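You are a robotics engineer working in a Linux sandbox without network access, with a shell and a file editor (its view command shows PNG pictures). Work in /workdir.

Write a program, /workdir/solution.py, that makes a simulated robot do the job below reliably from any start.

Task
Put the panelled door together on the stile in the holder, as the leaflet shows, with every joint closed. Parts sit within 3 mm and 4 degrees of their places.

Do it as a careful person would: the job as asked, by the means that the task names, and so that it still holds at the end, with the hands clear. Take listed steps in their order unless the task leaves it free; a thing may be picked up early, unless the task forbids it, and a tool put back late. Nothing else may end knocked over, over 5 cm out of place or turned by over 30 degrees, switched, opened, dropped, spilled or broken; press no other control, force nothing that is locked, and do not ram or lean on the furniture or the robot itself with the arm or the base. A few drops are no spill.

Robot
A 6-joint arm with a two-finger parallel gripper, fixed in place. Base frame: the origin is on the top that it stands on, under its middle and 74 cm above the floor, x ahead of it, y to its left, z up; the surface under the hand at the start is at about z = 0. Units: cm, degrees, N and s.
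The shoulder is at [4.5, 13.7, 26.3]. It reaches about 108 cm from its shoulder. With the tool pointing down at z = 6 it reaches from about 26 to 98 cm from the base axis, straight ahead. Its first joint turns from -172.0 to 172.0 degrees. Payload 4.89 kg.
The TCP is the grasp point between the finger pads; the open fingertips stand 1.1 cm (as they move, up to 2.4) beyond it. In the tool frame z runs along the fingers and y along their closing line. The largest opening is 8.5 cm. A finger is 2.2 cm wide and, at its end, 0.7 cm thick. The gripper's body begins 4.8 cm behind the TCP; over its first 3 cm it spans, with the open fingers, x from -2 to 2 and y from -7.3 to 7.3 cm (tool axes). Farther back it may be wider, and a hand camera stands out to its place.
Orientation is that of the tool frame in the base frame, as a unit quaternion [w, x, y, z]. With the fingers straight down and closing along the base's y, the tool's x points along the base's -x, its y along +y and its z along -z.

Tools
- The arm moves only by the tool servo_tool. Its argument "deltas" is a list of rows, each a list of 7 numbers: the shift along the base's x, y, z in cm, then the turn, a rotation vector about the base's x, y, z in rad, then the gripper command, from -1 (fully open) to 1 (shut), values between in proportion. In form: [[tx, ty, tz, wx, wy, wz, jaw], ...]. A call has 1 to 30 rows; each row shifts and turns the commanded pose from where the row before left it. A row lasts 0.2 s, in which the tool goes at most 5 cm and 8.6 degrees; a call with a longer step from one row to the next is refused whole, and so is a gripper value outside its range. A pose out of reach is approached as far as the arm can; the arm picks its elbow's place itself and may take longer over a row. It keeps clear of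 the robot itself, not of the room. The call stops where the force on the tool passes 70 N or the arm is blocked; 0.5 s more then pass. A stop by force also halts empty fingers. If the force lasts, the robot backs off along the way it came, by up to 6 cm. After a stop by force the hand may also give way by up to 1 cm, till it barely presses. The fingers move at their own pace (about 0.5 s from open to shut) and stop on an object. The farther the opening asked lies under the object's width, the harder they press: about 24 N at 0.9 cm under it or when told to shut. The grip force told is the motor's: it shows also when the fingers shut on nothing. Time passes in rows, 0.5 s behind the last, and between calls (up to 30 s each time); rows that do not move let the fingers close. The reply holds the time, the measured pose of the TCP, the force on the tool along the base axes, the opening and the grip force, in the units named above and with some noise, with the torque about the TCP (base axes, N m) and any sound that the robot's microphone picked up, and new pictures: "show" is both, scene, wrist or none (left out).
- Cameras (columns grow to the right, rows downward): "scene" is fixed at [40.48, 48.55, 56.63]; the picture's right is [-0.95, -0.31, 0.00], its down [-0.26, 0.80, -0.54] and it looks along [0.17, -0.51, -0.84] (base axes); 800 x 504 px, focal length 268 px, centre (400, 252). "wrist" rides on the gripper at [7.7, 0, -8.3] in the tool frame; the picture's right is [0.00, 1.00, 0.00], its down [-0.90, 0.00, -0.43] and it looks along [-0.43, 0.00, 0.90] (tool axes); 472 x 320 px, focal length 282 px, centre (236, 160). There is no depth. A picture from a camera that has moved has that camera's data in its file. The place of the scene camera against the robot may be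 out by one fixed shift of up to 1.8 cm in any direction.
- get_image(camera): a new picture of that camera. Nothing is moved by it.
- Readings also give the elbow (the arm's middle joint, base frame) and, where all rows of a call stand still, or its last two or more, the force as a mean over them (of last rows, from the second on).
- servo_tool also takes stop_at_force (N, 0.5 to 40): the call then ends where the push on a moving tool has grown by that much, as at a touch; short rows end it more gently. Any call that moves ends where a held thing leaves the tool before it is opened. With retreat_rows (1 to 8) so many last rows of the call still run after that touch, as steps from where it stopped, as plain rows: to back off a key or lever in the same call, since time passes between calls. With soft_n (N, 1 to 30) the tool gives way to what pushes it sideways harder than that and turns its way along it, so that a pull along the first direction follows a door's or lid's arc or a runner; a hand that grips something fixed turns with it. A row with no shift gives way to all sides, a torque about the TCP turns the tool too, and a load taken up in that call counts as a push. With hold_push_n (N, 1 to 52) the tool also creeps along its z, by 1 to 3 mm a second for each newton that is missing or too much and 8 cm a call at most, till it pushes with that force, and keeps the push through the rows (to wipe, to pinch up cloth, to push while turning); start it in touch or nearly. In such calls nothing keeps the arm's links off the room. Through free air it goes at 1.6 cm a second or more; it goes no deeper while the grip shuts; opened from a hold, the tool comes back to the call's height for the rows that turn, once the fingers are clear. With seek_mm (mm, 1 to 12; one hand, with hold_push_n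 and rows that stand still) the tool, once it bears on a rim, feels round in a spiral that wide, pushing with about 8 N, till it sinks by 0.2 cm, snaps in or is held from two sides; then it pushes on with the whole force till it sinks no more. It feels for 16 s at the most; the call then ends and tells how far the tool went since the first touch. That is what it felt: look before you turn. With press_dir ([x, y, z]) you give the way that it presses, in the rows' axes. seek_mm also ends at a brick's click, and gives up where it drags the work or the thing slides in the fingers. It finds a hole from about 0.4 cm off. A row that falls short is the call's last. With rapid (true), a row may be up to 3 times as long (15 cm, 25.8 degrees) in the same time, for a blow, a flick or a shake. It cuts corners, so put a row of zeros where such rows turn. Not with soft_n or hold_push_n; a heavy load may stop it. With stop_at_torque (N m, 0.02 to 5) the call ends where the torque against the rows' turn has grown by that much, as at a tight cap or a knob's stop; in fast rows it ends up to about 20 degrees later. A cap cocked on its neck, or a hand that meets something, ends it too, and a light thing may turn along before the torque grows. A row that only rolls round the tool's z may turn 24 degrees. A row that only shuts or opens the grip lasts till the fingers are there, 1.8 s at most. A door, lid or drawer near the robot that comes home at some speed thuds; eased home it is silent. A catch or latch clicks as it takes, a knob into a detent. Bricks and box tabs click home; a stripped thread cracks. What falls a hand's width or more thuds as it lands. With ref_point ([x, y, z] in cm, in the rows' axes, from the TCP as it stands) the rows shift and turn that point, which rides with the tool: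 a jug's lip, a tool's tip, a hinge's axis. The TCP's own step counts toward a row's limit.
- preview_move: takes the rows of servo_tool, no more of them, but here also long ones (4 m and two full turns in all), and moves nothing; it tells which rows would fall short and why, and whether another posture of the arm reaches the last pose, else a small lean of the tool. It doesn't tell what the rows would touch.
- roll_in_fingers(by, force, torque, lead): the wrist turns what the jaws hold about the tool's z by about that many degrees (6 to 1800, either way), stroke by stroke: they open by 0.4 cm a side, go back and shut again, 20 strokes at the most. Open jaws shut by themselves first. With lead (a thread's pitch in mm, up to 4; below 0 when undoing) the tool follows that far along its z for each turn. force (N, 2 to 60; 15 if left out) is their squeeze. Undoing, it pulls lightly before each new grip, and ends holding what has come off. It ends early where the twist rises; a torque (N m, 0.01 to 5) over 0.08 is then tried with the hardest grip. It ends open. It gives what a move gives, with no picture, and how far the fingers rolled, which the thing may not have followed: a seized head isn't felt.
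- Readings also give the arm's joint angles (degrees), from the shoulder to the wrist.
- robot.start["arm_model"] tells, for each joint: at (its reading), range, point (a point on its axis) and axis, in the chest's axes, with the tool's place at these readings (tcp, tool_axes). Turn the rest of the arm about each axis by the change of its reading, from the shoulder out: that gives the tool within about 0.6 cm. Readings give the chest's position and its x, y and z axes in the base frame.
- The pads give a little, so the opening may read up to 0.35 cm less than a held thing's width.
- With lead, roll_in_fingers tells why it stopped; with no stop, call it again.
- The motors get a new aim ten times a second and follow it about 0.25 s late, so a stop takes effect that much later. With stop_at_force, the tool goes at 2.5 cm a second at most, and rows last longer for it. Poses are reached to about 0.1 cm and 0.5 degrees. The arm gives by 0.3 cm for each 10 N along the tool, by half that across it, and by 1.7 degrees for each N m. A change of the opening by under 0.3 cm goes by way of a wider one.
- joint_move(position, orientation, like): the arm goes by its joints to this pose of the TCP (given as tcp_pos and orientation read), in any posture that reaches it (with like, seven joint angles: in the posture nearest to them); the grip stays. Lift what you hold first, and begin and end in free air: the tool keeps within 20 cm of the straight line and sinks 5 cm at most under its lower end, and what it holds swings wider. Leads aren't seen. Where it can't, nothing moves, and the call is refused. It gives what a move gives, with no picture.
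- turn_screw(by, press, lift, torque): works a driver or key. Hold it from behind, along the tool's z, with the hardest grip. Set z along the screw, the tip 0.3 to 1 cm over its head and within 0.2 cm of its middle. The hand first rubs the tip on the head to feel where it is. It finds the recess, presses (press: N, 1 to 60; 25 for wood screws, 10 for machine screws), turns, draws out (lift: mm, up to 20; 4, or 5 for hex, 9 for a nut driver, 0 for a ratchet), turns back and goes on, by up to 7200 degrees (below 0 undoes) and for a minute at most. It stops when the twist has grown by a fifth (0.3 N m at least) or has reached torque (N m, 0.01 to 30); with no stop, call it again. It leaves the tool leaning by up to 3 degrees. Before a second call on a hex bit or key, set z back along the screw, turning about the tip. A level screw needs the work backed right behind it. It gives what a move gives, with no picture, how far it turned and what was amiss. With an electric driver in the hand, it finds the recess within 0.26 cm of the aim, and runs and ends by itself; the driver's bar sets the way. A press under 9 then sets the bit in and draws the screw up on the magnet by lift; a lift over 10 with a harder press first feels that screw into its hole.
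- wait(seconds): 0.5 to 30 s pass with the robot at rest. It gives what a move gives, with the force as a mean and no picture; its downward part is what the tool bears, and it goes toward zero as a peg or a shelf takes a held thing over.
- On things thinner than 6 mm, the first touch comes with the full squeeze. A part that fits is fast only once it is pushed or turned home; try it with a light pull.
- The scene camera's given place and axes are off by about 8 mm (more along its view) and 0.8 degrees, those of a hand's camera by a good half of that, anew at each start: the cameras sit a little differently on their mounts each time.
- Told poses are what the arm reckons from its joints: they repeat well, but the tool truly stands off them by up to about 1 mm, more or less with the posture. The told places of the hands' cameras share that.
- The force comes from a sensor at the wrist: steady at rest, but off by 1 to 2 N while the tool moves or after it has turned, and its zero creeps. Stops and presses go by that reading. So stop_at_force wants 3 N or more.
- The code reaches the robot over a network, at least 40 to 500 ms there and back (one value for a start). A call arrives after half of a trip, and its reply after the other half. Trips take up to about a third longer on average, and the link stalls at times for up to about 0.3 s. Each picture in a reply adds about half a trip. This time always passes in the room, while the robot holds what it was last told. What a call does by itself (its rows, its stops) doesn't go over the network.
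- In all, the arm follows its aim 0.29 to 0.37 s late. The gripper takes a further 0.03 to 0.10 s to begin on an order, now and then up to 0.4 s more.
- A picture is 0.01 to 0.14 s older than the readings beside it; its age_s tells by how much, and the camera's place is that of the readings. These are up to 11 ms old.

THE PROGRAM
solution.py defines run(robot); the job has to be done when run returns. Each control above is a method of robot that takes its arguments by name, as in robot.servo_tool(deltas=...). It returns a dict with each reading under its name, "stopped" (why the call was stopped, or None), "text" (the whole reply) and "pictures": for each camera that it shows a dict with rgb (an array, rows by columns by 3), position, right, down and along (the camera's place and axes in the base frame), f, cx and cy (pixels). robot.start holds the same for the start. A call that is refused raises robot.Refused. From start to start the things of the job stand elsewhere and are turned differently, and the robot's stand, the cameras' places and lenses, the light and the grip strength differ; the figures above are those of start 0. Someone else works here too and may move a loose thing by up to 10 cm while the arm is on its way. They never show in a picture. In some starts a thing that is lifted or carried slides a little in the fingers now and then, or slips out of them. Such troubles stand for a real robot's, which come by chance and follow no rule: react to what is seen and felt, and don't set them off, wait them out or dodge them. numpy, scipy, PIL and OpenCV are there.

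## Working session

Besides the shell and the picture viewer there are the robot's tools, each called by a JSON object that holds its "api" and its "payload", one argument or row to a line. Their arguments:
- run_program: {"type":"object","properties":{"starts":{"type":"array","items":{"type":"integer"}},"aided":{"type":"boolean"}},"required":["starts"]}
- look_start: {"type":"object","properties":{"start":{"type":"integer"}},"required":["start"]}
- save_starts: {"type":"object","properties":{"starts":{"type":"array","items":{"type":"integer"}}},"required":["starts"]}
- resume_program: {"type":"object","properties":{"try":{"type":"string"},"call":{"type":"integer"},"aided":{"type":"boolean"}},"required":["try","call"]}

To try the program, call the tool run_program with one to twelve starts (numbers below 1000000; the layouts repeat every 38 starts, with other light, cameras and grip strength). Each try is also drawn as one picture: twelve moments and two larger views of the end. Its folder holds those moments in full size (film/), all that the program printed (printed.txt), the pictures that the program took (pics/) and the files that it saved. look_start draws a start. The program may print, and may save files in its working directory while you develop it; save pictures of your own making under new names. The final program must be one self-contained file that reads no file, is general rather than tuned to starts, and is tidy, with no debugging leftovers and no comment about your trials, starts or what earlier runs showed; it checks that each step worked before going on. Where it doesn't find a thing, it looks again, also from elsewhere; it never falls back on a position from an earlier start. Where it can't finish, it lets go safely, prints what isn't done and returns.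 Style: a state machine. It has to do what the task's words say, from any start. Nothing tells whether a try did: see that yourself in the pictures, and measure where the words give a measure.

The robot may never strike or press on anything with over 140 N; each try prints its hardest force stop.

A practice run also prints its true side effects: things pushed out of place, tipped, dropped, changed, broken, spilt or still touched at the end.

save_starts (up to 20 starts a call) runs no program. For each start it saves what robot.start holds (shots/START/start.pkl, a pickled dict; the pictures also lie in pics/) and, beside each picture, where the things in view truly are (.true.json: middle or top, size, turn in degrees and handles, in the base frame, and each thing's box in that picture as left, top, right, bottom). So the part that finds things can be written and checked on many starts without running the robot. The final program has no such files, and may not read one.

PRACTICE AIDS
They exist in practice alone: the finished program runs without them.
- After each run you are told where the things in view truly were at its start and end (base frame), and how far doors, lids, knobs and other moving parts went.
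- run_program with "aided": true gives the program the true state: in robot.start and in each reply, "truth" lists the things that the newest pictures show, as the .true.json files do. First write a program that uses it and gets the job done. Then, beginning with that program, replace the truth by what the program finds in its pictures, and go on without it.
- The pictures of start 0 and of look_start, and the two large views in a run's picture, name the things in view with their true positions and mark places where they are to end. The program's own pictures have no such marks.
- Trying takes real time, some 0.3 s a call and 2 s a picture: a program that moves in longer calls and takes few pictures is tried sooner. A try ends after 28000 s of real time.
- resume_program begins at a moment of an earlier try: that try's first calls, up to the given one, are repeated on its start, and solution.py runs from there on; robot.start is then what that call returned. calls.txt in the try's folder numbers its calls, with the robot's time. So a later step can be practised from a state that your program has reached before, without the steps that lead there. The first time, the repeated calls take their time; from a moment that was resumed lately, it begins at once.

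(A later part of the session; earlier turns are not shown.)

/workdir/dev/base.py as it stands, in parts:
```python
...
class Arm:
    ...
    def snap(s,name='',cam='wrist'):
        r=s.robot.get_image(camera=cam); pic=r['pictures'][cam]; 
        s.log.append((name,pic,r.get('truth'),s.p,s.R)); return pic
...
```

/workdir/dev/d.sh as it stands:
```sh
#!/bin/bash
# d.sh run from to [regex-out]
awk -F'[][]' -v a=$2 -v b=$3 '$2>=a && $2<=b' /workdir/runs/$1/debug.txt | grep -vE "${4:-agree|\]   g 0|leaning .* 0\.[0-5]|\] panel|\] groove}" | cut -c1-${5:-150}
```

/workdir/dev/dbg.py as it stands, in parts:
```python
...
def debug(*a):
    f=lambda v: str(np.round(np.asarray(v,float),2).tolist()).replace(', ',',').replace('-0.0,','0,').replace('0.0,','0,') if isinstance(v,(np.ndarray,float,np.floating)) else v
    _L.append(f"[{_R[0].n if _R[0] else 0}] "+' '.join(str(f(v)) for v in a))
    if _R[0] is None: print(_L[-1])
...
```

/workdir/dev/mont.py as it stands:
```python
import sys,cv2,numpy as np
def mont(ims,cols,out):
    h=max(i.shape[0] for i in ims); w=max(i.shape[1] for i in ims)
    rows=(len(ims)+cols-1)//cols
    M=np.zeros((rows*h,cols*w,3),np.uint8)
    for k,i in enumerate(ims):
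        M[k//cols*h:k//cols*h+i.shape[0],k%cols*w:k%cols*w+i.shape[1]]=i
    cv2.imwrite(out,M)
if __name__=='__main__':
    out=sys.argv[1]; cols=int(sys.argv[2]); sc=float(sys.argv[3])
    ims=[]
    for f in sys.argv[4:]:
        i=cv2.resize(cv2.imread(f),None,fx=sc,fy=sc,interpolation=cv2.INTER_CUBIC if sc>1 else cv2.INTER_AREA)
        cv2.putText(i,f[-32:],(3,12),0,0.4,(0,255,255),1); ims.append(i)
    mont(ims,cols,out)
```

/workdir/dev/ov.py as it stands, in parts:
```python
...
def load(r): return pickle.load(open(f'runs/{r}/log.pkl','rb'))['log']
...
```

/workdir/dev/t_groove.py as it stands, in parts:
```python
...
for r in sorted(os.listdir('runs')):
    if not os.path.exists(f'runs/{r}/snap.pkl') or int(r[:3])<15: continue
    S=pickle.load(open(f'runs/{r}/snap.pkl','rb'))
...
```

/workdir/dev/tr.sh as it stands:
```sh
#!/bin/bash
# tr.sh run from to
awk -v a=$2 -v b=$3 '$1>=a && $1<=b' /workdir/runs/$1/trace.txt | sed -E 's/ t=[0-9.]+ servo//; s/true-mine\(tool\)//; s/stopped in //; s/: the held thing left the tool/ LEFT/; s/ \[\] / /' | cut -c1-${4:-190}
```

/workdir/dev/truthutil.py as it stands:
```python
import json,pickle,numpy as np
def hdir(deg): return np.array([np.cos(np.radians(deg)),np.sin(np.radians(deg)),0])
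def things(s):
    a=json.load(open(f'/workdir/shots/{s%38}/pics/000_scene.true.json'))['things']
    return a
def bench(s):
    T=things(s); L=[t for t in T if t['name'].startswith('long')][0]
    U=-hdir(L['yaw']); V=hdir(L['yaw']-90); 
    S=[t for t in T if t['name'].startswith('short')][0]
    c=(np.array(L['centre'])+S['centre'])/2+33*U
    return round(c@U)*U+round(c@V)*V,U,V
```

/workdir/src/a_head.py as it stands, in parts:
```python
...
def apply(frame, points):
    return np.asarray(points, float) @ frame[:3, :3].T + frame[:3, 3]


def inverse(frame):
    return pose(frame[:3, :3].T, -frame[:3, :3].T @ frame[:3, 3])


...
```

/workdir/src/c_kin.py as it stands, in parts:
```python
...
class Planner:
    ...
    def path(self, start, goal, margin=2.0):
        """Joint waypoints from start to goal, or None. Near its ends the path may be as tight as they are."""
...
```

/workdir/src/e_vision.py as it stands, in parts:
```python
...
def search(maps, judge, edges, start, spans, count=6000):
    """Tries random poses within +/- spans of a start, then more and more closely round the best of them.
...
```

```bash
cd /workdir && cat > dev/t_pj.py <<'E'
import glob,re,sys
rows=[];n=0
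for f in sorted(glob.glob('runs/0[456][0-9]_start*/debug.txt')):
    if int(f[5:8])<int(sys.argv[1]): continue
    L=open(f).read().split('\n'); i=0
    while i<len(L):
        if re.search(r'== join (long|short) panel',L[i]):
            j=i+1; h=None; fi=[]; out='?'
            while j<len(L) and '==' not in L[j]:
                if 'hover' in L[j]: h=L[j]
                m=re.search(r'felt in (\d+)',L[j])
                if m: fi.append(int(m[1]))
                if 'TROUBLE' in L[j]: out=L[j].split('TROUBLE')[1][-14:]
                j+=1
            if out=='?':
                for k in range(j,min(j+6,len(L))):
                    m=re.search(r'\] press 0 (\S+)',L[k])
                    if m: out=m[1]; break
            if h and 'true' in h:
                n+=1
                t=h.split('true')[1]
                if any(fi) or 'way' in out or int(t.split()[-1])%90 not in (0,1,89) or not re.match(r'-?0\.[01]',out): print(f[5:18],L[i][:20],t,fi,out)
            i=j
        else: i+=1
print(n)
E
python3 dev/t_pj.py 44
```

```text
046_start27/d [361] == join short   [-0.08,0.03,16.73] 0 [0, 2] 0.1
046_start29/d [371] == join short   [0.06,0.07,14.93] 3 [7, 0] 0.1
046_start30/d [326] == join long p  [-0.06,-0.02,16.9] 0 [0, 2] 0.06
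046_start33/d [305] == join short   [0.12,-0.09,16.89] 0 [1, 1] 0.08
061_start511/ [290] == join long p  [0.51,0.13,16.69] 180 [4] ind its way in
061_start511/ [525] == join long p  [0.01,0.13,16.69] 179 [0, 1] 0.08
061_start511/ [714] == join short   [0.81,0.08,16.39] 180 [5, 0] 0.08
061_start519/ [337] == join long p  [-0.01,0.01,16.71] 179 [2, 0] 0.08
061_start521/ [346] == join long p  [-0.15,-0.08,16.87] 1 [0, 3] 0.12
061_start539/ [396] == join long p  [0.17,-0.03,16.73] 0 [0, 1] 0.1
061_start564/ [649] == join short   [-0.19,0.03,15.95] 178 [0, 0] ?
061_start577/ [339] == join long p  [-0.25,0.04,16.82] 0 [1, 0] 0.09
061_start584/ [374] == join long p  [-0.16,-0.01,16.81] 0 [0, 1] 0.09
064_start502/ [349] == join long p  [-0.09,-0.07,16.78] 1 [0, 2] 0.03
064_start502/ [557] == join short   [-0.21,0,16.18] 1 [0, 2] 0.04
064_start511/ [266] == join long p  [0.02,0.05,16.69] 179 [0] ind its way in
064_start511/ [473] == join long p  [-0.08,0.15,16.69] 180 [0, 1] 0.08
064_start511/ [670] == join short   [-0.18,-0.02,16.79] 1 [2, 1] 0.09
064_start519/ [358] == join long p  [0.07,-0.08,16.71] 0 [0, 1] 0.1
064_start519/ [601] == join short   [0.15,-0.03,16.71] 180 [0, 1] 0.09
064_start521/ [397] == join long p  [0.31,-0.05,16.75] 0 [2, 0] 0.1
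064_start521/ [597] == join short   [-0.49,-0.05,16.85] 0 [2, 0] 0.09
064_start539/ [348] == join long p  [0.02,0.05,16.73] 0 [0, 1] 0.14
064_start539/ [524] == join short   [0.12,0.05,16.83] 1 [0, 1] 0.1
064_start574/ [481] == join long p  [0.14,0,16.82] 180 [2, 0] 0.21
064_start575/ [500] == join short   [-0.23,-0.1,15.31] 3 [3] ind its way in
064_start577/ [313] == join long p  [0.15,0.07,16.51] 0 [0, 1] 0.09
064_start577/ [667] == join short   [-0.35,-0.03,16.81] 180 [2, 1] ?
064_start584/ [383] == join long p  [-0.17,0.02,16.22] 0 [0, 1] 0.12
064_start584/ [576] == join short   [0.23,-0.04,16.72] 0 [1, 1] 0.09
064_start586/ [309] == join long p  [0.17,-0.03,16.81] 1 [0, 1] 0.09
064_start586/ [638] == join short   [0.17,0.03,16.21] 178 [0, 1] 0.08
066_start107/ [220] == join long p  [-0.03,-0.08,16.83] 0 [0, 1] 0.1
066_start107/ [313] == join short   [-0.03,-0.09,16.83] 0 [0, 1] 0.11
066_start113/ [304] == join short   [-0.27,0,16.75] 4 [4] ind its way in
066_start113/ [526] == join short   [0.23,0,17.05] 3 [1] ind its way in
066_start114/ [302] == join short   [0.14,0,16.77] 2 [1, 0] 0.16
066_start115/ [353] == join short   [0.24,0,16.81] 0 [1, 0] 0.08
066_start116/ [208] == join long p  [-0.02,-0.03,16.6] 0 [0, 0] 0.2
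066_start117/ [305] == join long p  [-0.04,0.02,16.91] 0 [0, 2] 0.06
066_start118/ [374] == join long p  [-0.66,-0.38,12.12] 101 [0, 0] -1.58
066_start118/ [786] == join short   [0.77,-0.02,16.22] 5 [9, 0] ?
066_start119/ [305] == join short   [0.07,-0.11,16.78] 0 [0, 1] 0.08
85
```

```bash
cd /workdir && dev/d.sh 066_start118 355 445 '\]   g 0' 150 | head -30; dev/tr.sh 066_start118 359 382 200
```

```text
[355] panel long panel 0.15 0.55 5
[355] panel short panel 0.57 0.95 6
[359] panel long panel -0.19 0.06 5
[359] == scoop long panel
[359] backstop [49.44,-1.31,0.63] 2.0
[372] gripped 1.29
[374] == join long panel
[378] hover 0 off [-0.03,-0.06,16.81] [-0.42,0.12,0.39] true [-0.66,-0.38,12.12] 101
[400] felt in 0 off [-0.07,-0.02,14.27] [-0.42,0.12,0.39] true [-0.8,-0.38,9.52] 102
[428] felt in 0 off [0.43,-0.04,11.75] [-0.35,2.69,0.13] true [-0.66,-0.38,7.02] 105
[433] seat 1 off [-0.07,-0.06,8.35] [-0.26,-0.08,0.34] true [-0.8,-0.38,3.52] 102
[435] == press long panel
[441] press 0 -1.58 0.0
[442] TROUBLE the long panel is not in its place
[442] == recover long panel
[444] == survey long panel
359 get_image {'camera': 'wrist'}
360 4 p=[27.87,-11.34,31.3] F=[-2.8,6.0,2.5] M=[-0.8,-0.66,0.48] g=5.51/0.0  
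361 14 p=[55.89,-7.25,8.48] F=[-2.2,3.4,2.8] M=[-0.65,-0.55,0.17] g=5.51/0.1  
362 4 p=[55.87,-7.28,4.4] F=[-2.0,3.5,2.8] M=[-0.66,-0.54,0.2] g=5.51/0.1  
363 2 p=[55.88,-7.28,4.41] F=[-1.9,3.3,3.1] M=[-0.64,-0.54,0.19] g=5.51/0.0  
364 2 p=[55.98,-7.24,4.38] F=[-2.5,3.6,3.0] M=[-0.68,-0.61,0.18] g=5.51/0.2  
365 30 [3] p=[55.95,-7.23,3.33] F=[-0.3,0.8,1.3] M=[-0.01,0.03,0.03] g=5.47/0.0 ['row 23: force'] 
366 1 p=[55.95,-7.23,3.36] F=[-0.5,0.9,1.0] M=[0.0,0.04,0.02] g=5.47/0.0  
367 30 [12] p=[52.72,-4.28,3.38] F=[3.0,-3.0,-0.7] M=[0.03,0.06,0.04] g=5.59/2.0  
368 5 [12] p=[52.19,-3.77,3.36] F=[1.0,-2.2,-1.0] M=[-0.03,-0.11,-0.01] g=5.59/1.3  
369 30 p=[49.58,-1.24,8.4] F=[-0.3,-0.3,-0.9] M=[-0.01,-0.04,0.0] g=5.51/0.1  
370 11 p=[48.26,0.04,9.57] F=[0.0,-0.7,-0.7] M=[0.0,-0.05,-0.01] g=5.51/0.6  
371 4 p=[48.27,0.03,9.56] F=[0.0,0.2,-0.8] M=[-0.05,-0.06,0.02] g=1.56/0.3  
372 4 p=[48.29,0.02,9.56] F=[-0.1,-0.2,-0.4] M=[-0.1,-0.1,0.01] g=1.29/19.8  
373 5 p=[48.27,-0.01,11.53] F=[-0.9,-0.1,-2.3] M=[0.02,-0.13,-0.03] g=1.29/19.5  =[6.7,-0.36,0.77] y-136.0 t150 z[-0.2,14.5]
374 4 p=[48.26,0.05,17.06] F=[-0.4,0.3,-2.2] M=[0.02,-0.06,0.0] g=1.25/19.9  =[6.09,-0.78,1.89] y-139.0 t145 z[2.8,20.3]
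375 17 p=[51.27,16.04,33.02] F=[-0.5,0.4,-3.0] M=[-0.11,-0.14,0.04] g=0.95/19.9  =[0.44,-0.43,4.68] y-113.0 t99 z[15.0,33.4]
376 2 p=[51.41,16.12,32.04] F=[-1.0,0.3,-2.7] M=[-0.1,-0.18,0.04] g=0.95/20.1  =[0.52,-0.45,4.7] y-114.0 t100 z[13.9,32.5]
377 2 p=[51.47,16.26,31.96] F=[-1.1,0.6,-2.1] M=[-0.17,-0.21,0.05] g=0.95/20.3  =[0.59,-0.42,4.72] y-114.0 t101 z[13.8,32.5]
378 2 p=[51.44,16.14,32.03] F=[-0.6,1.0,-2.6] M=[-0.15,-0.12,0.04] g=0.91/20.0  =[0.62,-0.29,4.7] y-116.0 t101 z[13.8,32.6]
379 4 p=[51.43,16.15,32.03] F=[-1.0,0.7,-2.6] M=[-0.12,-0.18,0.05] g=0.91/19.5  =[0.62,-0.3,4.7] y-116.0 t101 z[13.8,32.6]
380 4 p=[51.44,16.13,31.91] F=[-1.2,0.9,-2.7] M=[-0.15,-0.21,0.06] g=0.91/19.1  =[0.61,-0.28,4.68] y-116.0 t101 z[13.7,32.5]
381 4 p=[51.45,16.14,31.76] F=[-1.0,0.8,-2.4] M=[-0.16,-0.18,0.04] g=0.91/19.9  =[0.62,-0.28,4.73] y-116.0 t101 z[13.5,32.3]
382 4 p=[51.43,16.14,31.7] F=[-1.0,1.1,-2.3] M=[-0.19,-0.2,0.04] g=0.91/19.8  =[0.61,-0.29,4.77] y-116.0 t101 z[13.5,32.2]
```

```bash
cd /workdir && cat src/k_rescue.py
```

```text
# ---------------------------------------------------------------------------------------------
# Getting at parts that lie badly
# ---------------------------------------------------------------------------------------------

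ANY_GRASP = {RAIL: ((1.75, 0.8), to_and_fro(15, 3), to_and_fro(2.3, 2)),
             STILE: ((1.75, 0.8), to_and_fro(15, 3), to_and_fro(2.6, 3)),
             LONG_PANEL: ((5, 3.8), to_and_fro(15, 3), to_and_fro(2.5, 2)),
             SHORT_PANEL: ((5, 3.8), to_and_fro(15, 3), to_and_fro(1.2, 2))}
DRAG_GAP, SCOOP_GAP, SCOOP_SLOPE = 7.5, 5.5, 60


class Rescuer:
    def __init__(self, hand):
        self.hand, self.arm, self.bench = hand, hand.arm, hand.bench
        self.random = np.random.default_rng(0)

    def relay(self, part, useful=lambda spot: True, rolls=(0,)):
        """Takes a rail or stile to an open spot within easy reach; rolled by 45 degrees, it comes to lie flat there.

        Returns whether there was a way to do so.
        """
        def awkwardness(spot):
            pointing = abs(spot[:3, :3] @ part.length @ level(spot[:3, 3]))
            return abs(np.linalg.norm(spot[:2, 3]) - 55) / 10 - 2 * pointing + np.linalg.norm(spot[:3, 3] - part.place) / 30

        grasps = grasps_for(part, *ANY_GRASP[part.shape])
        spots = [spot for spot in self.bench.free_spots(part, 4, 180) if remoteness(spot, part.pose) > 8]
        for spot in sorted(spots, key=awkwardness)[:80]:
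            goals = [spot @ pose(rotation(part.length, roll)) for roll in rolls]
            plan = self.hand.plan_transfer(part, grasps, goals, (APPROACH, 0))
            if plan and useful(spot):
                self.hand.take(part, plan)
                self.hand.lay(plan.goal)
                return True
        return False

    def upend(self, stile, goals, stroke):
        """A stile goes into the holder only if it is gripped across its thickness, so a flat one is first stood on
        its end. Returns the Plan to set it from there, or None."""
        hand, leaning = self.hand, ((1.75,), (45, 52, 38), (0,))
        across_width, across_thickness = grasps_for(stile, *leaning), grasps_for(Part(STILE, np.eye(4)), *leaning)
        ends = [self.bench.free_spots(Part(STILE, stile.pose @ pose(rotation(UP, way))), 3, 180) for way in (90, -90)]
        for spot in itertools.islice(itertools.chain(*zip(*ends)), 500):
            first = hand.plan_transfer(stile, across_width, [spot], (APPROACH, 0))
            second = first and hand.plan_transfer(stile, across_thickness, goals, stroke, spot)
            if second:
                hand.take(stile, first)
                hand.lay(spot)
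                stile.pose, stile.askew = spot, True
                self.bench.loose.append(stile)
                return second
        return None

    def first_free(self, part, gap, ways):
        """The first of the lists of tool poses that the arm can go through, with its posture there; or None."""
        planner = self.hand.planner(gap, without=part)
        for posture, tools in itertools.product((1, -1), ways):
            joints, room = planner.rate(tools, posture)
            if room.min() > 0.1 and np.abs(np.diff(joints, axis=0)).max() < 45:
                return tools, posture
        return None

    def drag_way(self, part, start, goal):
        flat = self.bench.resting(Part(part.shape, start), start[:3, 3])
        way = [shifted(frame, (start[2, 3] - flat[2, 3]) * UP) for frame in [flat] + between(flat, goal, 2)]
        way, across = np.array([shifted(way[0], 5 * UP), *way, goal, shifted(goal, 6 * UP)]), np.cross(part.up, part.length)
        return self.first_free(part, DRAG_GAP, [way @ pressing(part.half_height * part.up, part.up, ahead, lean, DRAG_GAP)
                                                for lean in to_and_fro(15, 3) for ahead in (across, -across)])

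    def drag(self, part, *goals):
        """Presses on a part with the fingertips and draws it over the bench. Returns whether there was a way to do so."""
        hand, arm = self.hand, self.arm
        legs = [self.drag_way(part, start, goal) for start, goal in zip([part.pose, *goals], goals)]
        if not all(legs):
            return False
        for (tools, posture), goal in zip(legs, goals):
            arm.open_to(DRAG_GAP)
            hand.go(tools[0], posture)
            hand.touch(-7 * UP, 3, pace=0.2)
            arm.wipe(tools[-2], 8 if part.askew else 15)
            arm.line(shifted(arm.aim, 2 * UP), pace=0.5)
            hand.shift(5 * UP)
            part.pose = goal
        return True

    def drag_clear(self, part):
        """Draws a part into the open; one that is askew may brush past things. Returns whether there was a way to do so."""
        spots = [spot for spot in self.bench.free_spots(part, 3, 15) if remoteness(spot, part.pose) > 5][:120]
        ways = [(self.bench.hindrance(part, part.pose, spot), spot) for spot in spots if self.random.random() < 0.5]
        ways.sort(key=lambda way: way[0] * self.random.uniform(1, 3))
        return any(self.drag(part, spot) for hindrance, spot in ways if hindrance <= 6 * part.askew)

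    def shove(self, panel):
        """Sets the shut fingers behind the high edge of a leaning panel and pushes it off what it leans on.

        Returns whether there was a way to do so.
        """
        hand, normal, half = self.hand, np.copysign(1, panel.pose[2, 1]) * panel.pose[:3, 1], panel.shape.boxes[0].half
        for veer in self.random.uniform(-12, 12) + np.array(to_and_fro(24, 3)) if normal[2] < 0.985 else ():
            downhill = rotation(UP, veer) @ level(normal)
            uphill = np.cross(normal, np.cross(UP, downhill)) @ panel.pose[:3, :3]
            edge = apply(panel.pose, uphill / np.abs(uphill / half)[::2].max())
            points = edge + [-2.5 * downhill + 4 * UP, -2.5 * downhill, 2 * downhill, 7 * downhill, 7 * downhill + 5 * UP]
            way = self.first_free(panel, 0, [[pressing(point, UP, rotation(UP, turn) @ downhill, lean, 0) for point in points]
                                             for lean in to_and_fro(15, 3) for turn in (0, 180, 90, -90)])
            if way:
                self.arm.open_to(0)
                hand.go(way[0][0], way[1])
                hand.touch(-6.5 * UP, 3, pace=0.15)
                hand.shift(0.15 * UP)
                hand.touch(9.5 * downhill, 8, pace=0.3)
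                hand.shift(5 * UP - 0.5 * downhill)
                return True
        return False

    def free_panel(self, panel, slot):
        """A panel that is askew goes back into its slot of the rack if it can be gripped; else it is got to lie flat.

        Returns whether there was a way to do so.
        """
        slots = [] if slot is None else [slot @ turn for turn in HALF_TURN.values()]
        plan = self.hand.plan_transfer(panel, grasps_for(panel, *ANY_GRASP[panel.shape]), slots, (APPROACH, 0))
        if plan:
            self.hand.take(panel, plan)
            self.hand.lay(plan.goal)
        return bool(plan) or any(means(panel) for means in self.random.permutation([self.shove, self.shove, self.drag_clear]))

    def scoop_way(self, spot, grasp):
        """Tool poses that wedge the lower finger under a panel at a backstop and tilt it up; and the tilted pose."""
        out = spot[:3, 2]
        foot = spot[:3, 3] - (PANEL_HEIGHT / 2 + BACKSTOP_GAP) * out - 0.7 * UP

        def at(radius, slope):
            return foot + radius * heading(slope)[:2] @ [out, UP]

        tilted = pose(axes_from(at(1, SCOOP_SLOPE) - foot, spot[:3, 0]), at(PANEL_HEIGHT / 2 + 0.25, SCOOP_SLOPE))
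        last = tilted @ grasp.pose
        tip = apply(last, [-1.1 * np.sign(last[2, 0].round(2)), np.copysign(SCOOP_GAP / 2, -last[2, 1]), fingertip(SCOOP_GAP)])
        tip -= np.dot(tip - foot, spot[:3, 0]) * spot[:3, 0]
        radius = np.linalg.norm(tip - foot)
        arc = np.linspace((PANEL_HEIGHT - 1.2, 1.7), (radius, np.degrees(np.arcsin((tip - foot)[2] / radius))), 40)
        return np.array([shifted(last, at(*place) - tip) for place in [(PANEL_HEIGHT + 4, 1.2), *arc]]), tilted

    def scoop(self, panel, spot, plan):
        hand, arm, (way, tilted) = self.hand, self.arm, self.scoop_way(spot, plan.grasp)
        arm.open_to(SCOOP_GAP)
        hand.go(shifted(way[0], 5 * UP), plan.taking)
        hand.settle(shifted(way[0], UP))
        hand.touch(-2 * UP, 3, pace=0.06)
        hand.shift(0.03 * UP)
        hand.touch(way[1, :3, 3] - way[0, :3, 3], 12, pace=0.15)
        hand.check(arm.send(between(arm.aim, way[6], 0.2) + list(way[7:])))
        panel.pose = tilted
        hand.grip(panel, plan.grasp)

    def ways_to_scoop(self, panel, goals, stroke):
        """For the nearest backstops: the panel's pose, its pose at the backstop and the Plan to set it from there."""
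        planner = self.hand.planner(SCOOP_GAP, without=panel)
        grasps = grasps_for(Part(panel.shape, np.eye(4)), (5,), (0, 8, -8, 15, -15, 24, -24), (0,))
        starts = [panel.pose @ turn for turn in HALF_TURN.values()]
        pairs = [(min(starts, key=lambda start: remoteness(start, spot)), spot) for spot in self.bench.backstops(panel)]
        for start, spot in sorted(pairs, key=lambda pair: remoteness(*pair)):
            for grasp in grasps:
                way, tilted = self.scoop_way(spot, grasp)
                plan = self.hand.plan_transfer(panel, [grasp], goals, stroke, tilted)
                tools = [shifted(tool, 0.5 * UP) for tool in way[::4]] + [shifted(way[0], 5 * UP)]
                joints, room = planner.rate(tools, plan.taking if plan else 1)
                if plan and room.min() > 0 and np.ptp(joints, axis=0).max() < 90:
                    yield start, spot, plan
                    break

    def raise_panel(self, panel, goals, stroke):
        """A flat panel is too wide for the fingers. If it lies at a backstop, it is tilted up and gripped, and the
        Plan to set it is returned; else it is drawn toward one, if need be by way of an open spot, or the
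        stile that bars its way is moved."""
        ways = list(self.ways_to_scoop(panel, goals, stroke))
        for panel.pose, spot, plan in ways:
            debug("backstop", spot[:3, 3], remoteness(panel.pose, spot))
            if remoteness(panel.pose, spot) < 2.8:
                self.scoop(panel, shifted(spot, apply(inverse(spot), panel.place)[0] * spot[:3, 0]), plan)
                return plan
            if not self.bench.hindrance(panel, panel.pose, spot) and self.drag(panel, spot):
                return None
        for start, spot, _ in ways[::3]:
            panel.pose = start
            vias = self.bench.free_spots(panel, 0.5, 90)[:150]
            for via in sorted(vias, key=lambda via: remoteness(start, via) + remoteness(via, spot))[:60]:
                if not any(self.bench.hindrance(panel, *leg) for leg in ((start, via), (via, spot))) and self.drag(panel, via, spot):
                    return None
        for stile in self.bench.loose_of(STILE):
            apart = np.linalg.norm(stile.place - panel.place)
            if apart < 35 and self.relay(stile, lambda spot: np.linalg.norm(spot[:3, 3] - panel.place) > max(apart + 10, 35)):
                return None
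        if not self.drag_clear(panel):
            raise Trouble(f"the arm cannot get at the {panel.shape.name}")
        return None
```

```bash
cd /workdir && dev/d.sh 066_start118 249 360 '\]   g 0' 170 | head -50; cat dev/where.py | head -30; cat dev/t_go.py
```

```text
[249] EVENT ['heard: thud', 'stopped in row 16: the held thing left the tool']
[249] TROUBLE the long panel slipped out of the fingers
[249] == recover long panel
[251] == survey long panel
[256] panel long panel -0.1 0.29 4
[260] panel long panel -0.14 0.27 6
[276] fallen long panel 4 1.0 [50.01,1.69,2.01] [0.01,0.97,-0.24]
[276] parts ('short panel', [20.8, -8.0, 8.5]) ('stile', [35.6, 19.4, 0.9]) ('long panel', [50.0, 1.7, 2.0])
[276] == choose long panel
[276] == rearrange long panel
[284] == survey long panel
[289] panel long panel -0.16 0.08 5
[293] panel long panel -0.2 0.1 6
[309] fallen long panel 4 0.91 [51.71,-2.52,0.34] [0,1.0,0.03]
[309] parts ('short panel', [20.8, -8.0, 8.5]) ('stile', [35.6, 19.4, 0.9]) ('long panel', [51.7, -2.5, 0.6])
[309] == choose long panel
[313] panel long panel 0.17 0.51 6
[313] panel short panel 0.65 0.95 6
[317] panel long panel -0.24 0.14 6
[317] == scoop long panel
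[317] backstop [49.44,-1.31,0.63] 4.51
[325] EVENT ['stopped in row 4: the held thing left the tool']
[326] == survey long panel
[331] panel long panel -0.06 0.33 4
[335] panel long panel -0.21 0.12 6
[351] fallen long panel 4 0.91 [50.21,-1.57,0.23] [-0.01,1.0,-0.0]
[351] parts ('short panel', [20.8, -8.1, 8.5]) ('stile', [35.6, 19.4, 0.9]) ('long panel', [50.2, -1.6, 0.6])
[351] == choose long panel
[355] panel long panel 0.15 0.55 5
[355] panel short panel 0.57 0.95 6
[359] panel long panel -0.19 0.06 5
[359] == scoop long panel
[359] backstop [49.44,-1.31,0.63] 2.0
exec(open('dev/ov.py').read())
# where.py out name run:callmax ...
ims=[]
for a in sys.argv[2:]:
    r,n,name=a.split(':'); C=[]
    for e in load(r):
        if e['cam']=='wrist' and int(n)-32<e['n']<=int(n):
            for t in e['truth']:
                if name in t['name']:
                    v=viewof(e); C.append((np.linalg.norm(v.project(np.array(t['centre']))-[236,130]),e['n'],v,t))
    C.sort(key=lambda c:c[0]); print(a,len(C),C and (C[0][3]['centre'],C[0][3]['tilt'],apply(inverse(e['holder']),C[0][3]['centre']).round(1)))
    for _,n,v,t in C[:2]: ims.append(draw(v,RAIL,pose(place=t['centre']),z=1.5,size=(200,150),label=f'{r[-2:]} #{n}',marks=False))
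mont(ims,4,sys.argv[1])
import sys,os,pickle,glob,json,time
sys.path.insert(0,'dev')
exec(''.join(open(f).read() for f in sorted(glob.glob('src/[a-y]_*.py')))+open('dev/dbg.py').read())
class R:
    def __init__(s,run): s.start=pickle.load(open(f'runs/{run}/log.pkl','rb'))['start']
def load(run,n,name=None):
    job=Job(R(run)); S=pickle.load(open(f'runs/{run}/snap.pkl','rb')); _restore(job,S[n])
    job.step=next(s for s in STEPS if s.name not in job.checked)
    return job
```

```bash
cd /workdir && cat src/g_bench.py
```

```text
# ---------------------------------------------------------------------------------------------
# What is known about the bench
# ---------------------------------------------------------------------------------------------

HALF_TURN = {name: pose(rotation(axis, 180)) for name, axis in zip("xyz", np.eye(3))}
HALF_TURN["-"] = np.eye(4)
KIT = {STILE: 2, RAIL: 3, LONG_PANEL: 1, SHORT_PANEL: 1}
BENCH_TOP = (65, 40)
BACKSTOP_GAP = 0.6


@dataclass(eq=False)
class Part:
    """A rail's grooves are noted by side (+1 or -1 along its x); a part is "read" once its frame is certain,
    and "askew" if it leans or lies on something."""
    shape: Shape
    pose: np.ndarray
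    askew: bool = False
    read: bool = False
    grooves: dict = field(default_factory=dict)

    @property
    def place(self):
        return self.pose[:3, 3]

    @property
    def boxes(self):
        return self.shape.at(self.pose)

    @property
    def up(self):
        """The direction in the part's own frame, along one of its axes, that points most nearly upward."""
        return np.round(upright(self.pose)[2])

    @property
    def lies_flat(self):
        return bool(self.up[1])

    @property
    def length(self):
        """The direction in the part's own frame along which the hand may lean and shift on it."""
        return EX if self.shape is STILE or (self.shape in PANELS and self.up[2]) else UP

    @property
    def half_height(self):
        return max(np.abs(self.up) @ solid.half for solid in self.shape.boxes)


class Bench:
    """The holder's frame has x along the holder and y toward the robot's side; the door's x points to the short panel."""

    def __init__(self):
        self.holder = self.door = self.leaflet = self.rack = None
        self.loose = []
        self.fitted = {}
        self.surveyed = False

    def set_holder(self, frame):
        facing_robot = np.dot(frame[:2, 1], frame[:2, 3]) < 0
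        self.holder = frame if facing_robot else frame @ HALF_TURN["z"]

    def point(self, *places):
        return apply(self.holder, places)

    def carries(self, points, margin=0.0):
        """Which of the points are over the bench top."""
        return (np.abs(apply(inverse(self.holder), points)[..., :2]) < np.subtract(BENCH_TOP, margin)).all(-1)

    def loose_of(self, shape):
        return [part for part in self.loose if part.shape is shape]

    def missing(self, shape):
        """Whether a part of this shape has yet to be found."""
        return sum(part.shape is shape for part in [*self.loose, *self.fitted.values()]) < KIT[shape]

    def brown_things(self, without=None):
        """The boxes of the parts and of the leaflet, on all of which there may be the colour of walnut."""
        boxes = [solid for part in [*self.loose, *self.fitted.values()] if part is not without for solid in part.boxes]
        return boxes + ([] if self.leaflet is None else [board.placed(self.leaflet) for board in LEAFLET])

    def solids(self, without=None):
        """The boxes of everything that has been found on the bench."""
        return HOLDER.at(self.holder) + ([] if self.rack is None else [RACK.placed(self.rack)]) + self.brown_things(without)

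    def gaps(self, part, frames, overhead=STAND):
        """How far each sphere of a part would be from all other things, and from the bench's edge, in each pose."""
        frames, spheres = np.asarray(frames), part.shape.filling
        points = spheres[:, :3] @ frames[:, :3, :3].transpose(0, 2, 1) + frames[:, None, :3, 3]
        to_edge = (BENCH_TOP - np.abs(apply(inverse(self.holder), points)[..., :2])).min(-1)
        return np.min([to_edge] + [solid.distance(points) for solid in [*self.solids(part), *overhead]], axis=0) - spheres[:, 3]

    def room(self, part):
        return self.gaps(part, [part.pose], overhead=()).min()

    def resting(self, part, place, turn=0):
        """The pose of a part that rests on the bench at a place, the same way up as now."""
        return pose(rotation(UP, turn) @ upright(part.pose), [*place[:2], self.holder[2, 3] + part.half_height])

    def free_spots(self, part, room, turn):
        """Poses in which a part would rest with so much room round it, turned by up to so much; the nearest first."""
        trials = np.random.default_rng(0).uniform((-50, -32, -turn), (50, 32, turn), (1500, 3))
        spots = np.array([self.resting(part, apply(self.holder, [x, y, 0]), angle) for x, y, angle in trials])
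        return sorted(spots[self.gaps(part, spots).min(1) > room], key=lambda spot: np.linalg.norm(spot[:3, 3] - part.place))

    def hindrance(self, part, start, end):
        """A measure of how much a part runs into things if it slides straight from one pose to another; 0 if not at all."""
        start = self.resting(Part(part.shape, start), start[:3, 3])
        overlap = np.maximum(0.2 - self.gaps(part, [start] + between(start, end, 1.5)), 0).sum(1)
        return max((overlap - 1.3 * np.minimum.accumulate(overlap)).max() - 0.1, 0)

    def backstops(self, panel):
        """Poses in which a flat panel has its lower edge just before a side of the holder or of the rack."""
        spots = []
        for block, angle in itertools.product([*HOLDER.at(self.holder), RACK.placed(self.rack)], range(0, 360, 90)):
            out, aside = heading(angle), heading(angle + 90)
            reach = np.abs(aside) @ block.half - 4
            for shift in np.linspace(-reach, reach, max(1 + int(reach), 0)):
                place = (np.abs(out) @ block.half + PANEL_HEIGHT / 2 + BACKSTOP_GAP) * out + shift * aside
                spots.append(block.pose @ pose(axes_from(out, aside), place + (0.7 - block.half[2]) * UP))
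        return [spot for spot, gaps in zip(spots, self.gaps(panel, spots)) if gaps.min() > 0.2]

    def obstacles(self, without=None):
        """What the arm keeps off: the bench, the things on it, and the unseen room behind them."""
        boxes = [box([0, 0, -50], [300, 300, 50])]
        if self.holder is None:
            return boxes
        unseen = [box([0, -89, 0], [300, 50, 300])]
        if self.leaflet is None:
            unseen.append(box([0, -28, 0], [70, 20, 27]))
        if not self.surveyed:
            unseen.append(box([0, 0, 0], [70, 40, 16]))
        return boxes + self.solids(without) + [space.placed(self.holder) for space in unseen]
```

```bash
cd /workdir && cat dev/ov.py | head -60; python3 - <<'E'
exec(open('dev/ov.py').read())
for e in load('066_start118'):
    if 335<e['n']<360:
        for t in e['truth']:
            if 'long' in t['name']: print(e['n'],e['cam'],t['centre'],t['yaw'],t['tilt'],t.get('size'))
E
```

```text
import sys,pickle,glob
sys.path.insert(0,'dev')
exec(''.join(open(f).read() for f in sorted(glob.glob('src/[a-y]_*.py')))+open('dev/dbg.py').read())
from mont import mont
import truthutil as tu
def load(r): return pickle.load(open(f'runs/{r}/log.pkl','rb'))['log']
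def toolof(e): return pose(Rotation.from_quat(np.roll(e['last']["orientation"],-1)).as_matrix(),e['last']["tcp_pos"])
def viewof(e):
    tool,gap=toolof(e),e['last']['finger_gap']
    f=[box([0,s*(gap/2+1),fingertip(gap)-5],[1.2,1,5.1]).placed(tool) for s in (1,-1)]
    return View(e['pic'],e['mount'],f)
def draw(view,shape,frame,z=4,reach=3,lit=False,size=(140,110),label='',centre=None,marks=True):
    m=Match(view,shape,frame,reach,lit=lit)
    c=view.project(frame[:3,3]) if centre is None else np.array(centre); o=c-np.array(size)/2
    M=np.array([[z,0,-z*o[0]],[0,z,-z*o[1]]],float)
    im=cv2.warpAffine(view.rgb[...,::-1].astype(np.uint8),M,(int(size[0]*z),int(size[1]*z)),flags=cv2.INTER_CUBIC)
    if marks:
      for p,q,f in zip(view.project(apply(frame,m.edges['point'])),m.pixels+m.normals*m.offsets[:,None],m.found):
        cv2.circle(im,tuple(((p-o)*z).round().astype(int).tolist()),1,(0,255,0) if f else (0,0,255),-1)
        if f: cv2.circle(im,tuple(((q-o)*z).round().astype(int).tolist()),1,(255,0,0),-1)
    cv2.putText(im,label,(3,12),0,.45,(0,255,255),1)
    return im
337 wrist [50.3, -1.6, 0.7] -128.0 90 [16.4, 1.4, 13.5]
339 wrist [50.3, -1.6, 0.7] -128.0 90 [16.4, 1.4, 13.5]
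341 wrist [50.3, -1.6, 0.7] -128.0 90 [16.4, 1.4, 13.5]
343 wrist [50.3, -1.6, 0.7] -128.0 90 [16.4, 1.4, 13.5]
345 wrist [50.3, -1.6, 0.7] -128.0 90 [16.4, 1.4, 13.5]
347 wrist [50.3, -1.6, 0.7] -128.0 90 [16.4, 1.4, 13.5]
349 wrist [50.3, -1.6, 0.7] -128.0 90 [16.4, 1.4, 13.5]
351 wrist [50.3, -1.6, 0.7] -128.0 90 [16.4, 1.4, 13.5]
353 wrist [50.3, -1.6, 0.7] -128.0 90 [16.4, 1.4, 13.5]
355 wrist [50.3, -1.6, 0.7] -128.0 90 [16.4, 1.4, 13.5]
357 wrist [50.3, -1.6, 0.7] -128.0 90 [16.4, 1.4, 13.5]
359 wrist [50.3, -1.6, 0.7] -128.0 90 [16.4, 1.4, 13.5]
```

```bash
cd /workdir && cat dev/slides.py; dev/tr.sh 066_start109 336 340 200; python3 - <<'E'
exec(open('dev/ov.py').read())
last=None
for e in load('066_start109'):
    for t in e['truth']:
        if 'leaf' in t['name']:
            c=(t['centre'],t['yaw'])
            if c!=last: print(e['n'],e['cam'],c)
            last=c; n=e['n']
        if 'short' in t['name'] and 338<e['n']<380: print('   ',e['n'],t['centre'],t['yaw'],t['tilt'])
E
```

```text
import re,glob,sys,numpy as np
for f in sorted(glob.glob(f'runs/{sys.argv[1]}/trace.txt')):
    prev=None
    for l in open(f):
        m=re.search(r'g=([\d.]+)/([\d.]+).*true-mine\(tool\)=\[([^]]*)\] y(\S+) t(\S+)',l)
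        if not m: prev=None; continue
        v=np.array(m.group(3).split(','),float)
        if prev is not None and float(m.group(1))>0.5 and np.abs(v-prev).max()>0.45 and '[] p' in l: print(f.split('/')[1],l.split()[0],l.split()[3],prev,v,m.group(1),m.group(2),m.group(5))
        prev=v
336 5 p=[20.97,-15.15,14.58] F=[0.2,0.3,-1.3] M=[-0.04,0.01,0.0] g=1.4/32.2  =[-0.09,0.01,-0.03] y-135.0 t1 z[3.8,17.3]
337 4 p=[20.99,-15.15,20.15] F=[0.3,0.1,-1.1] M=[-0.01,0.02,0.01] g=1.4/32.1  =[-0.1,-0.01,-0.06] y-135.0 t1 z[9.3,22.9]
338 30 p=[52.33,-7.81,37.62] F=[-2.8,0.7,2.0] M=[0.02,0.3,-0.13] g=0.0/25.7 ['heard: thud','row 22 LEFT'] =[10.99,-27.05,-6.51] y44.0 t0 z[3.2,19.2]
339 4 p=[52.35,-7.82,37.59] F=[-2.6,0.7,1.9] M=[0.01,0.31,-0.12] g=1.01/0.0  
340 7 p=[46.45,-9.06,38.19] F=[-2.8,0.8,1.5] M=[0.01,0.23,-0.13] g=1.01/0.1  
4 wrist ([79.5, 3.8, 13.3], -140.0)
    344 [55.4, -8.0, 0.7] 31.0 90
    346 [55.4, -8.0, 0.7] 31.0 90
    348 [55.4, -8.0, 0.7] 31.0 90
    350 [55.4, -8.0, 0.7] 31.0 90
    353 [55.4, -8.0, 0.7] 31.0 90
    355 [55.4, -8.0, 0.7] 31.0 90
    357 [55.4, -8.0, 0.7] 31.0 90
    359 [55.4, -8.0, 0.7] 31.0 90
    361 [55.4, -8.0, 0.7] 31.0 90
361 wrist ([79.8, 4.2, 13.3], -140.0)
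    363 [55.4, -8.0, 0.7] 31.0 90
    365 [55.4, -8.0, 0.7] 31.0 90
    367 [55.4, -8.0, 0.7] 31.0 90
    369 [55.4, -8.0, 0.7] 31.0 90
    371 [55.4, -8.0, 0.7] 31.0 90
    373 [55.4, -8.0, 0.7] 31.0 90
    375 [55.4, -8.0, 0.7] 31.0 90
```

```bash
cd /workdir && python3 - <<'E'
exec(open('dev/ov.py').read())
for e in load('066_start109'):
    for t in e['truth']:
        if 'leaf' in t['name'] and 100<e['n']<365: print(e['n'],e['cam'],t['centre'],t['yaw'],t['tilt'])
E
dev/tr.sh 066_start109 341 362 150; grep -n "def survey" -A62 src/i_survey.py
```

```text
114 wrist [79.5, 3.8, 13.3] -140.0 0
138 wrist [79.5, 3.8, 13.3] -140.0 0
141 wrist [79.5, 3.8, 13.3] -140.0 0
190 wrist [79.5, 3.8, 13.3] -140.0 0
361 wrist [79.8, 4.2, 13.3] -140.0 0
363 wrist [79.8, 4.2, 13.3] -140.0 0
341 4 p=[46.47,-9.05,38.17] F=[-2.9,0.4,1.5] M=[0.02,0.24,-0.09] g=8.46/0.1  
342 30 p=[25.99,-15.95,30.56] F=[0.5,0.4,0.5] M=[-0.06,0.1,0.04] g=8.46/0.0  
343 5 p=[22.45,-19.6,30.94] F=[0.6,-0.1,0.7] M=[0.02,0.11,0.06] g=8.46/0.0  
344 get_image {'camera': 'wrist'}
345 11 p=[24.28,-23.15,30.28] F=[0.5,0.3,0.0] M=[-0.03,0.07,0.01] g=8.46/0.1  
346 get_image {'camera': 'wrist'}
347 13 p=[21.9,-17.93,31.63] F=[1.6,-0.4,1.0] M=[0.04,0.24,0.09] g=8.46/0.2  
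348 get_image {'camera': 'wrist'}
349 15 p=[24.99,-23.87,30.83] F=[0.6,-0.1,-0.3] M=[0.03,0.06,0.04] g=8.46/0.0  
350 get_image {'camera': 'wrist'}
351 30 p=[41.86,-6.71,34.68] F=[4.9,-0.6,2.9] M=[0.23,0.72,0.01] g=8.46/0.1  
352 15 p=[44.41,7.02,39.34] F=[6.9,-1.4,3.8] M=[0.4,1.12,-0.03] g=8.46/0.0  
353 get_image {'camera': 'wrist'}
354 10 p=[59.02,26.19,44.04] F=[6.6,-1.3,3.8] M=[0.23,1.13,0.3] g=8.46/0.1  
355 get_image {'camera': 'wrist'}
356 15 p=[37.83,17.52,44.24] F=[6.6,-0.9,2.7] M=[0.35,0.92,-0.22] g=8.46/0.0  
357 get_image {'camera': 'wrist'}
358 11 p=[26.36,-6.62,44.14] F=[7.0,-1.0,3.0] M=[0.39,0.9,-0.33] g=8.46/0.0  
359 get_image {'camera': 'wrist'}
360 15 p=[62.4,-4.82,28.87] F=[6.3,-1.4,3.6] M=[0.41,0.92,-0.02] g=8.46/0.0  
361 get_image {'camera': 'wrist'}
362 8 p=[51.65,4.42,27.5] F=[8.3,-0.8,3.6] M=[0.39,1.18,-0.35] g=8.46/0.1  
90:    def survey(self, wanted):
91-        """Looks over the bench patch by patch, till all loose parts are found; if they are not, from elsewhere next time.
92-
93-        A panel that is known is looked for again only when it is the wanted shape.
94-        """
95-        bench, views, examined = self.bench, [], []
96-        before = bench.loose
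97-        kept = [part for part in before if part.shape in PANELS and part.shape is not wanted]
98-        racked = self.look_in_rack(wanted) if wanted in PANELS else []
99-        bench.loose, bench.surveyed = kept + racked, False
100-        for count, (x, y) in enumerate(PATCHES + self.sidestep, 1):
101-            view = self.hand.look(bench.point(*corners(x - 26, x + 26, y - 14, y + 14)),
102-                                  eyes_over(bench.point([x * 0.8, max(y, 0), 0])[0], (50, 55)))
103-            if view:
104-                views.append(view)
105-                self.note_lying(view, before)
106-            if count >= 4:
107-                self.cross_check(views)
108-                if bench.rack is None:
109-                    self.find_rack(views)
110-                elif wanted in PANELS:
111-                    self.note_fallen(views, wanted, examined)
112-                if bench.rack is not None and not any(bench.missing(shape) for shape in (*LIES, wanted)):
113-                    break
114-        else:
115-            self.sidestep = self.random.uniform(-6, 6, 2)
116-        for shape in filter(bench.missing, LIES):
117-            self.note([self.as_fallen(shape, frame) for frame in find_leaning(views, shape, bench)])
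118-        for view in views:
119-            if any(bench.missing(shape) for shape in LIES):
120-                self.note_lying(view, before, least_sides=3)
121-                self.cross_check(views)
122-        debug("parts", *[(part.shape.name, part.place.round(1).tolist()) for part in bench.loose])
123-        bench.surveyed = True
124-
125-    def note(self, parts):
126-        """Adds parts that are still missing, if there is room for them where they seem to be."""
127-        for part in parts:
128-            if self.bench.missing(part.shape) and self.bench.room(part) > -0.7:
129-                self.bench.loose.append(part)
130-
131-    def as_fallen(self, shape, frame):
132-        """The part that was seen in this pose: it is askew unless it rests on the bench or is a panel that stands upright."""
133-        part = Part(shape, frame, askew=True)
134-        if shape in PANELS and not part.lies_flat:
135-            return Part(shape, pose(upright(frame), part.place)) if abs(frame[2, 2]) > 0.995 else part
136-        resting = self.bench.resting(part, part.place)
137-        return part if frame[2, 3] > resting[2, 3] + 0.5 else Part(shape, resting)
138-
139-    def note_lying(self, view, before, least_sides=4):
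140-        """Adds the lying parts that a picture shows; one that has not moved keeps what was read of it."""
141-        for shape in filter(self.bench.missing, LIES):
142-            for frame in find_lying(view, shape, self.bench.solids(), least_sides):
143-                frame[2, 3] += self.bench.holder[2, 3]
144-                core = apply(frame, shape.boxes[0].spheres()[:, :3])
145-                same = [part for part in before if part.shape is shape and part.boxes[0].distance(core).max() < -0.7]
146-                self.note(same[:1] or [Part(shape, frame)])
147-
148-    def cross_check(self, views):
149-        """Strikes out the lying parts that were found in one picture but are not borne out by all of them together."""
150-        bench = self.bench
151-        bench.loose = [part for part in bench.loose if part.shape in PANELS or part.askew
152-                       or fit(views, part.shape, part.pose, reaches=(3, 2), screens=bench.solids(part))[1] > 0.6]
```

```bash
cd /workdir && cat > dev/t_ps.py <<'E'
import glob,re,numpy as np
for f in sorted(glob.glob('runs/0[3456][0-9]_start*/debug.txt')):
    L=open(f).read().split('\n')
    try: T={int(l.split()[0]):l for l in open(f.replace('debug','trace')) if l.split()[0].isdigit()}
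    except Exception: continue
    for i,l in enumerate(L):
        if re.search(r'== join (long|short) panel',l) and i+1<len(L) and 'hover' in L[i+1] and 'true' in L[i+1]:
            a=int(l[1:l.index(']')]); b=int(L[i+1][1:L[i+1].index(']')])
            g=lambda n: re.search(r'true-mine\(tool\)=\[([^]]*)\] y(\S+) t(\S+) z\[([^]]*)\]',T.get(n,''))
            A,B=g(a),g(b)
            if A and B:
                va,vb=(np.array(m[1].split(','),float) for m in (A,B))
                tb=int(B[3])%180; tb=min(tb,180-tb)
                if np.abs(va-vb)[::2].max()>0.3 or tb>=2: print(f[5:18],l[:22],va,A[3],'->',vb,B[3],'h',round(np.ptp(np.array(B[4].split(','),float)),1),'scoop' if any('scoop' in x for x in L[i-4:i]) else '')
E
python3 dev/t_ps.py
```

```text
032_start10/d [306] == join short pa [ 0.14 -0.   -0.04] 0 -> [-0.01  0.08  0.47] 0 h 13.6 
032_start6/de [330] == join short pa [-0.06 -0.02 -0.11] 0 -> [-0.58 -0.   -0.1 ] 2 h 13.7 
040_start17/d [241] == join long pan [ 0.05 -0.04 -0.11] 0 -> [0.06 0.05 0.6 ] 0 h 13.5 
040_start18/d [441] == join long pan [0.26 0.04 0.05] 29 -> [ 0.31 -0.09  0.6 ] 0 h 13.5 scoop
040_start18/d [529] == join short pa [ 0.12 -0.05  0.  ] 0 -> [0.45 0.03 0.09] 2 h 13.8 
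043_start25/d [914] == join short pa [-0.18  0.02  0.03] 0 -> [-0.43 -0.04  0.28] 4 h 14.1 
043_start25/d [1151] == join short p [-0.08 -0.04  0.4 ] 1 -> [0.2  0.02 1.07] 6 h 14.3 
046_start29/d [371] == join short pa [-0.57 -0.08  1.31] 0 -> [-0.98 -0.04  1.55] 3 h 14.0 
046_start32/d [218] == join long pan [ 0.04 -0.   -0.  ] 0 -> [ 0.02 -0.03  0.32] 1 h 13.6 
053_start100/ [359] == join short pa [ 0.06 -0.01 -0.01] 0 -> [-0.12  0.09  0.51] 0 h 13.5 
061_start564/ [649] == join short pa [-0.09  0.05  0.84] 160 -> [-0.04  0.06  0.9 ] 178 h 13.8 
061_start586/ [241] == join long pan [-0.01  0.14 -0.  ] 1 -> [0.01 0.1  0.71] 0 h 13.6 
064_start502/ [557] == join short pa [-0.28  0.02 -0.01] 30 -> [-0.2   0.07  0.61] 1 h 13.7 scoop
064_start575/ [500] == join short pa [ 0.3  -0.03  1.47] 29 -> [ 0.28 -0.12  1.53] 3 h 13.9 scoop
064_start586/ [638] == join short pa [-0.23  0.05 -0.07] 150 -> [-0.19  0.07  0.55] 178 h 13.8 scoop
066_start113/ [216] == join long pan [ 0.04  0.   -0.06] 0 -> [ 0.01 -0.04  0.26] 0 h 13.6 
066_start113/ [304] == join short pa [-0.07 -0.01 -0.16] 0 -> [0.21 0.   0.12] 4 h 14.1 
066_start113/ [526] == join short pa [ 0.02  0.01 -0.01] 0 -> [-0.25  0.03 -0.29] 3 h 13.9 
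066_start114/ [302] == join short pa [ 0.03  0.02 -0.14] 1 -> [ 0.08 -0.02  0.01] 2 h 13.8 
066_start116/ [295] == join short pa [ 0.06  0.04 -0.14] 0 -> [-0.02 -0.04  0.19] 1 h 13.6 
066_start117/ [404] == join short pa [ 0.06  0.   -0.06] 1 -> [-0.24 -0.02  0.52] 0 h 13.6 
066_start118/ [374] == join long pan [ 6.09 -0.78  1.89] 145 -> [ 0.62 -0.29  4.7 ] 101 h 18.8 scoop
066_start118/ [697] == join long pan [-0.1  -0.08  0.  ] 150 -> [-0.13 -0.04  0.69] 179 h 13.7 scoop
066_start118/ [786] == join short pa [ 0.1  -0.04 -0.06] 0 -> [0.59 0.01 0.72] 5 h 14.3 
```

```bash
cd /workdir && nproc; python3 - <<'E'
exec(open('dev/ov.py').read())
import os
for r in sorted(glob.glob('runs/0[456][0-9]_start*')):
    if not os.path.exists(r+'/log.pkl'): continue
    try: L=load(r[5:])
    except Exception as x: continue
    seen=set(); stood=set()
    for e in L:
        for t in e.get('truth') or []:
            if 'rail' in t['name'] and 9<t['centre'][2]<13.5:
                tl=t['tilt']%180; tl=min(tl,180-tl)
                key=(t['name'],tuple(np.round(t['centre'])),tl)
                if tl>3 and key not in seen and e['last']['finger_gap']>8: seen.add(key); print(r[5:],e['n'],t['name'],t['centre'],t['yaw'],t['tilt'])
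E
```

```text
2
040_start36 448 end rail [48.9, -5.7, 11.2] 135.0 176
043_start25 701 twin-grooved rail [53.3, 17.9, 11.2] 45.0 37
043_start25 877 twin-grooved rail [53.2, 17.8, 11.0] 45.0 43
043_start25 1113 twin-grooved rail [53.2, 17.9, 11.0] 45.0 42
061_start528 400 end rail [31.5, -29.3, 11.3] 0.0 5
061_start528 400 twin-grooved rail [43.5, -29.3, 11.3] 0.0 175
061_start564 218 twin-grooved rail [42.7, -30.0, 11.5] -180.0 6
061_start574 301 twin-grooved rail [44.3, 10.0, 11.3] 45.0 5
061_start584 473 end rail [32.1, -30.1, 11.4] 0.0 5
064_start502 275 twin-grooved rail [44.4, 10.1, 11.3] 45.0 5
064_start564 426 end rail [32.2, -29.8, 11.5] 0.0 6
064_start564 546 end rail [32.5, -30.0, 11.6] 0.0 7
064_start574 321 end rail [35.8, 1.6, 11.3] 45.0 175
```

```bash
cd /workdir && python3 - <<'E'
exec(open('dev/ov.py').read())
for r in '061_start528 061_start564 061_start574 061_start584 064_start502 064_start564 064_start574'.split():
    L=load(r); S=pickle.load(open(f'runs/{r}/snap.pkl','rb')); D=[s['b']['door'] for s in S.values()][-1]
    last={}; out=[]
    for e in L:
        for t in e.get('truth') or []:
            if 'rail' in t['name'] and 9<t['centre'][2]<13.5:
                p=apply(inverse(D),t['centre']).round(1); k=round(p[0]/10); tl=t['tilt']%180; tl=min(tl,180-tl)
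                if last.get(k,0)!=tl: out.append(f"{e['n']}:{p.tolist()}t{tl}".replace(' ',''))
                last[k]=tl
    print(r,*out,open(f'runs/{r}/printed.txt').read().strip().split('\n')[-1][:40])
E
```

```text
061_start528 400:[15.5,-0.6,8.2]t5 400:[-15.5,-0.5,8.1]t3 400:[3.5,-0.7,8.2]t5 limit
061_start564 218:[4.5,-0.1,8.4]t6 334:[3.7,-0.0,8.1]t0 352:[15.7,-0.4,8.1]t2 limit
061_start574 301:[-15.3,-0.6,8.2]t3 301:[15.7,-0.6,8.2]t3 301:[3.7,-0.8,8.3]t5 limit
061_start584 473:[15.0,-0.0,8.3]t5 504:[15.6,-0.1,8.1]t0 limit
064_start502 275:[15.5,-0.4,8.0]t3 275:[-15.5,-0.4,8.0]t3 275:[3.4,-0.6,8.1]t5 318:[15.5,0.1,8.0]t0 318:[-15.5,0.1,8.0]t0 318:[3.5,0.1,8.0]t0 The door is together, and every joint wa
064_start564 426:[14.9,-0.4,8.4]t6 546:[14.6,-0.2,8.5]t7 limit
064_start574 321:[15.7,-0.8,8.3]t5 321:[-15.3,-0.6,8.2]t3 321:[3.7,-0.5,8.2]t3 396:[15.7,0.0,8.2]t0 396:[-15.3,0.0,8.2]t0 396:[3.7,0.1,8.2]t0 The door is together, and every joint wa
```

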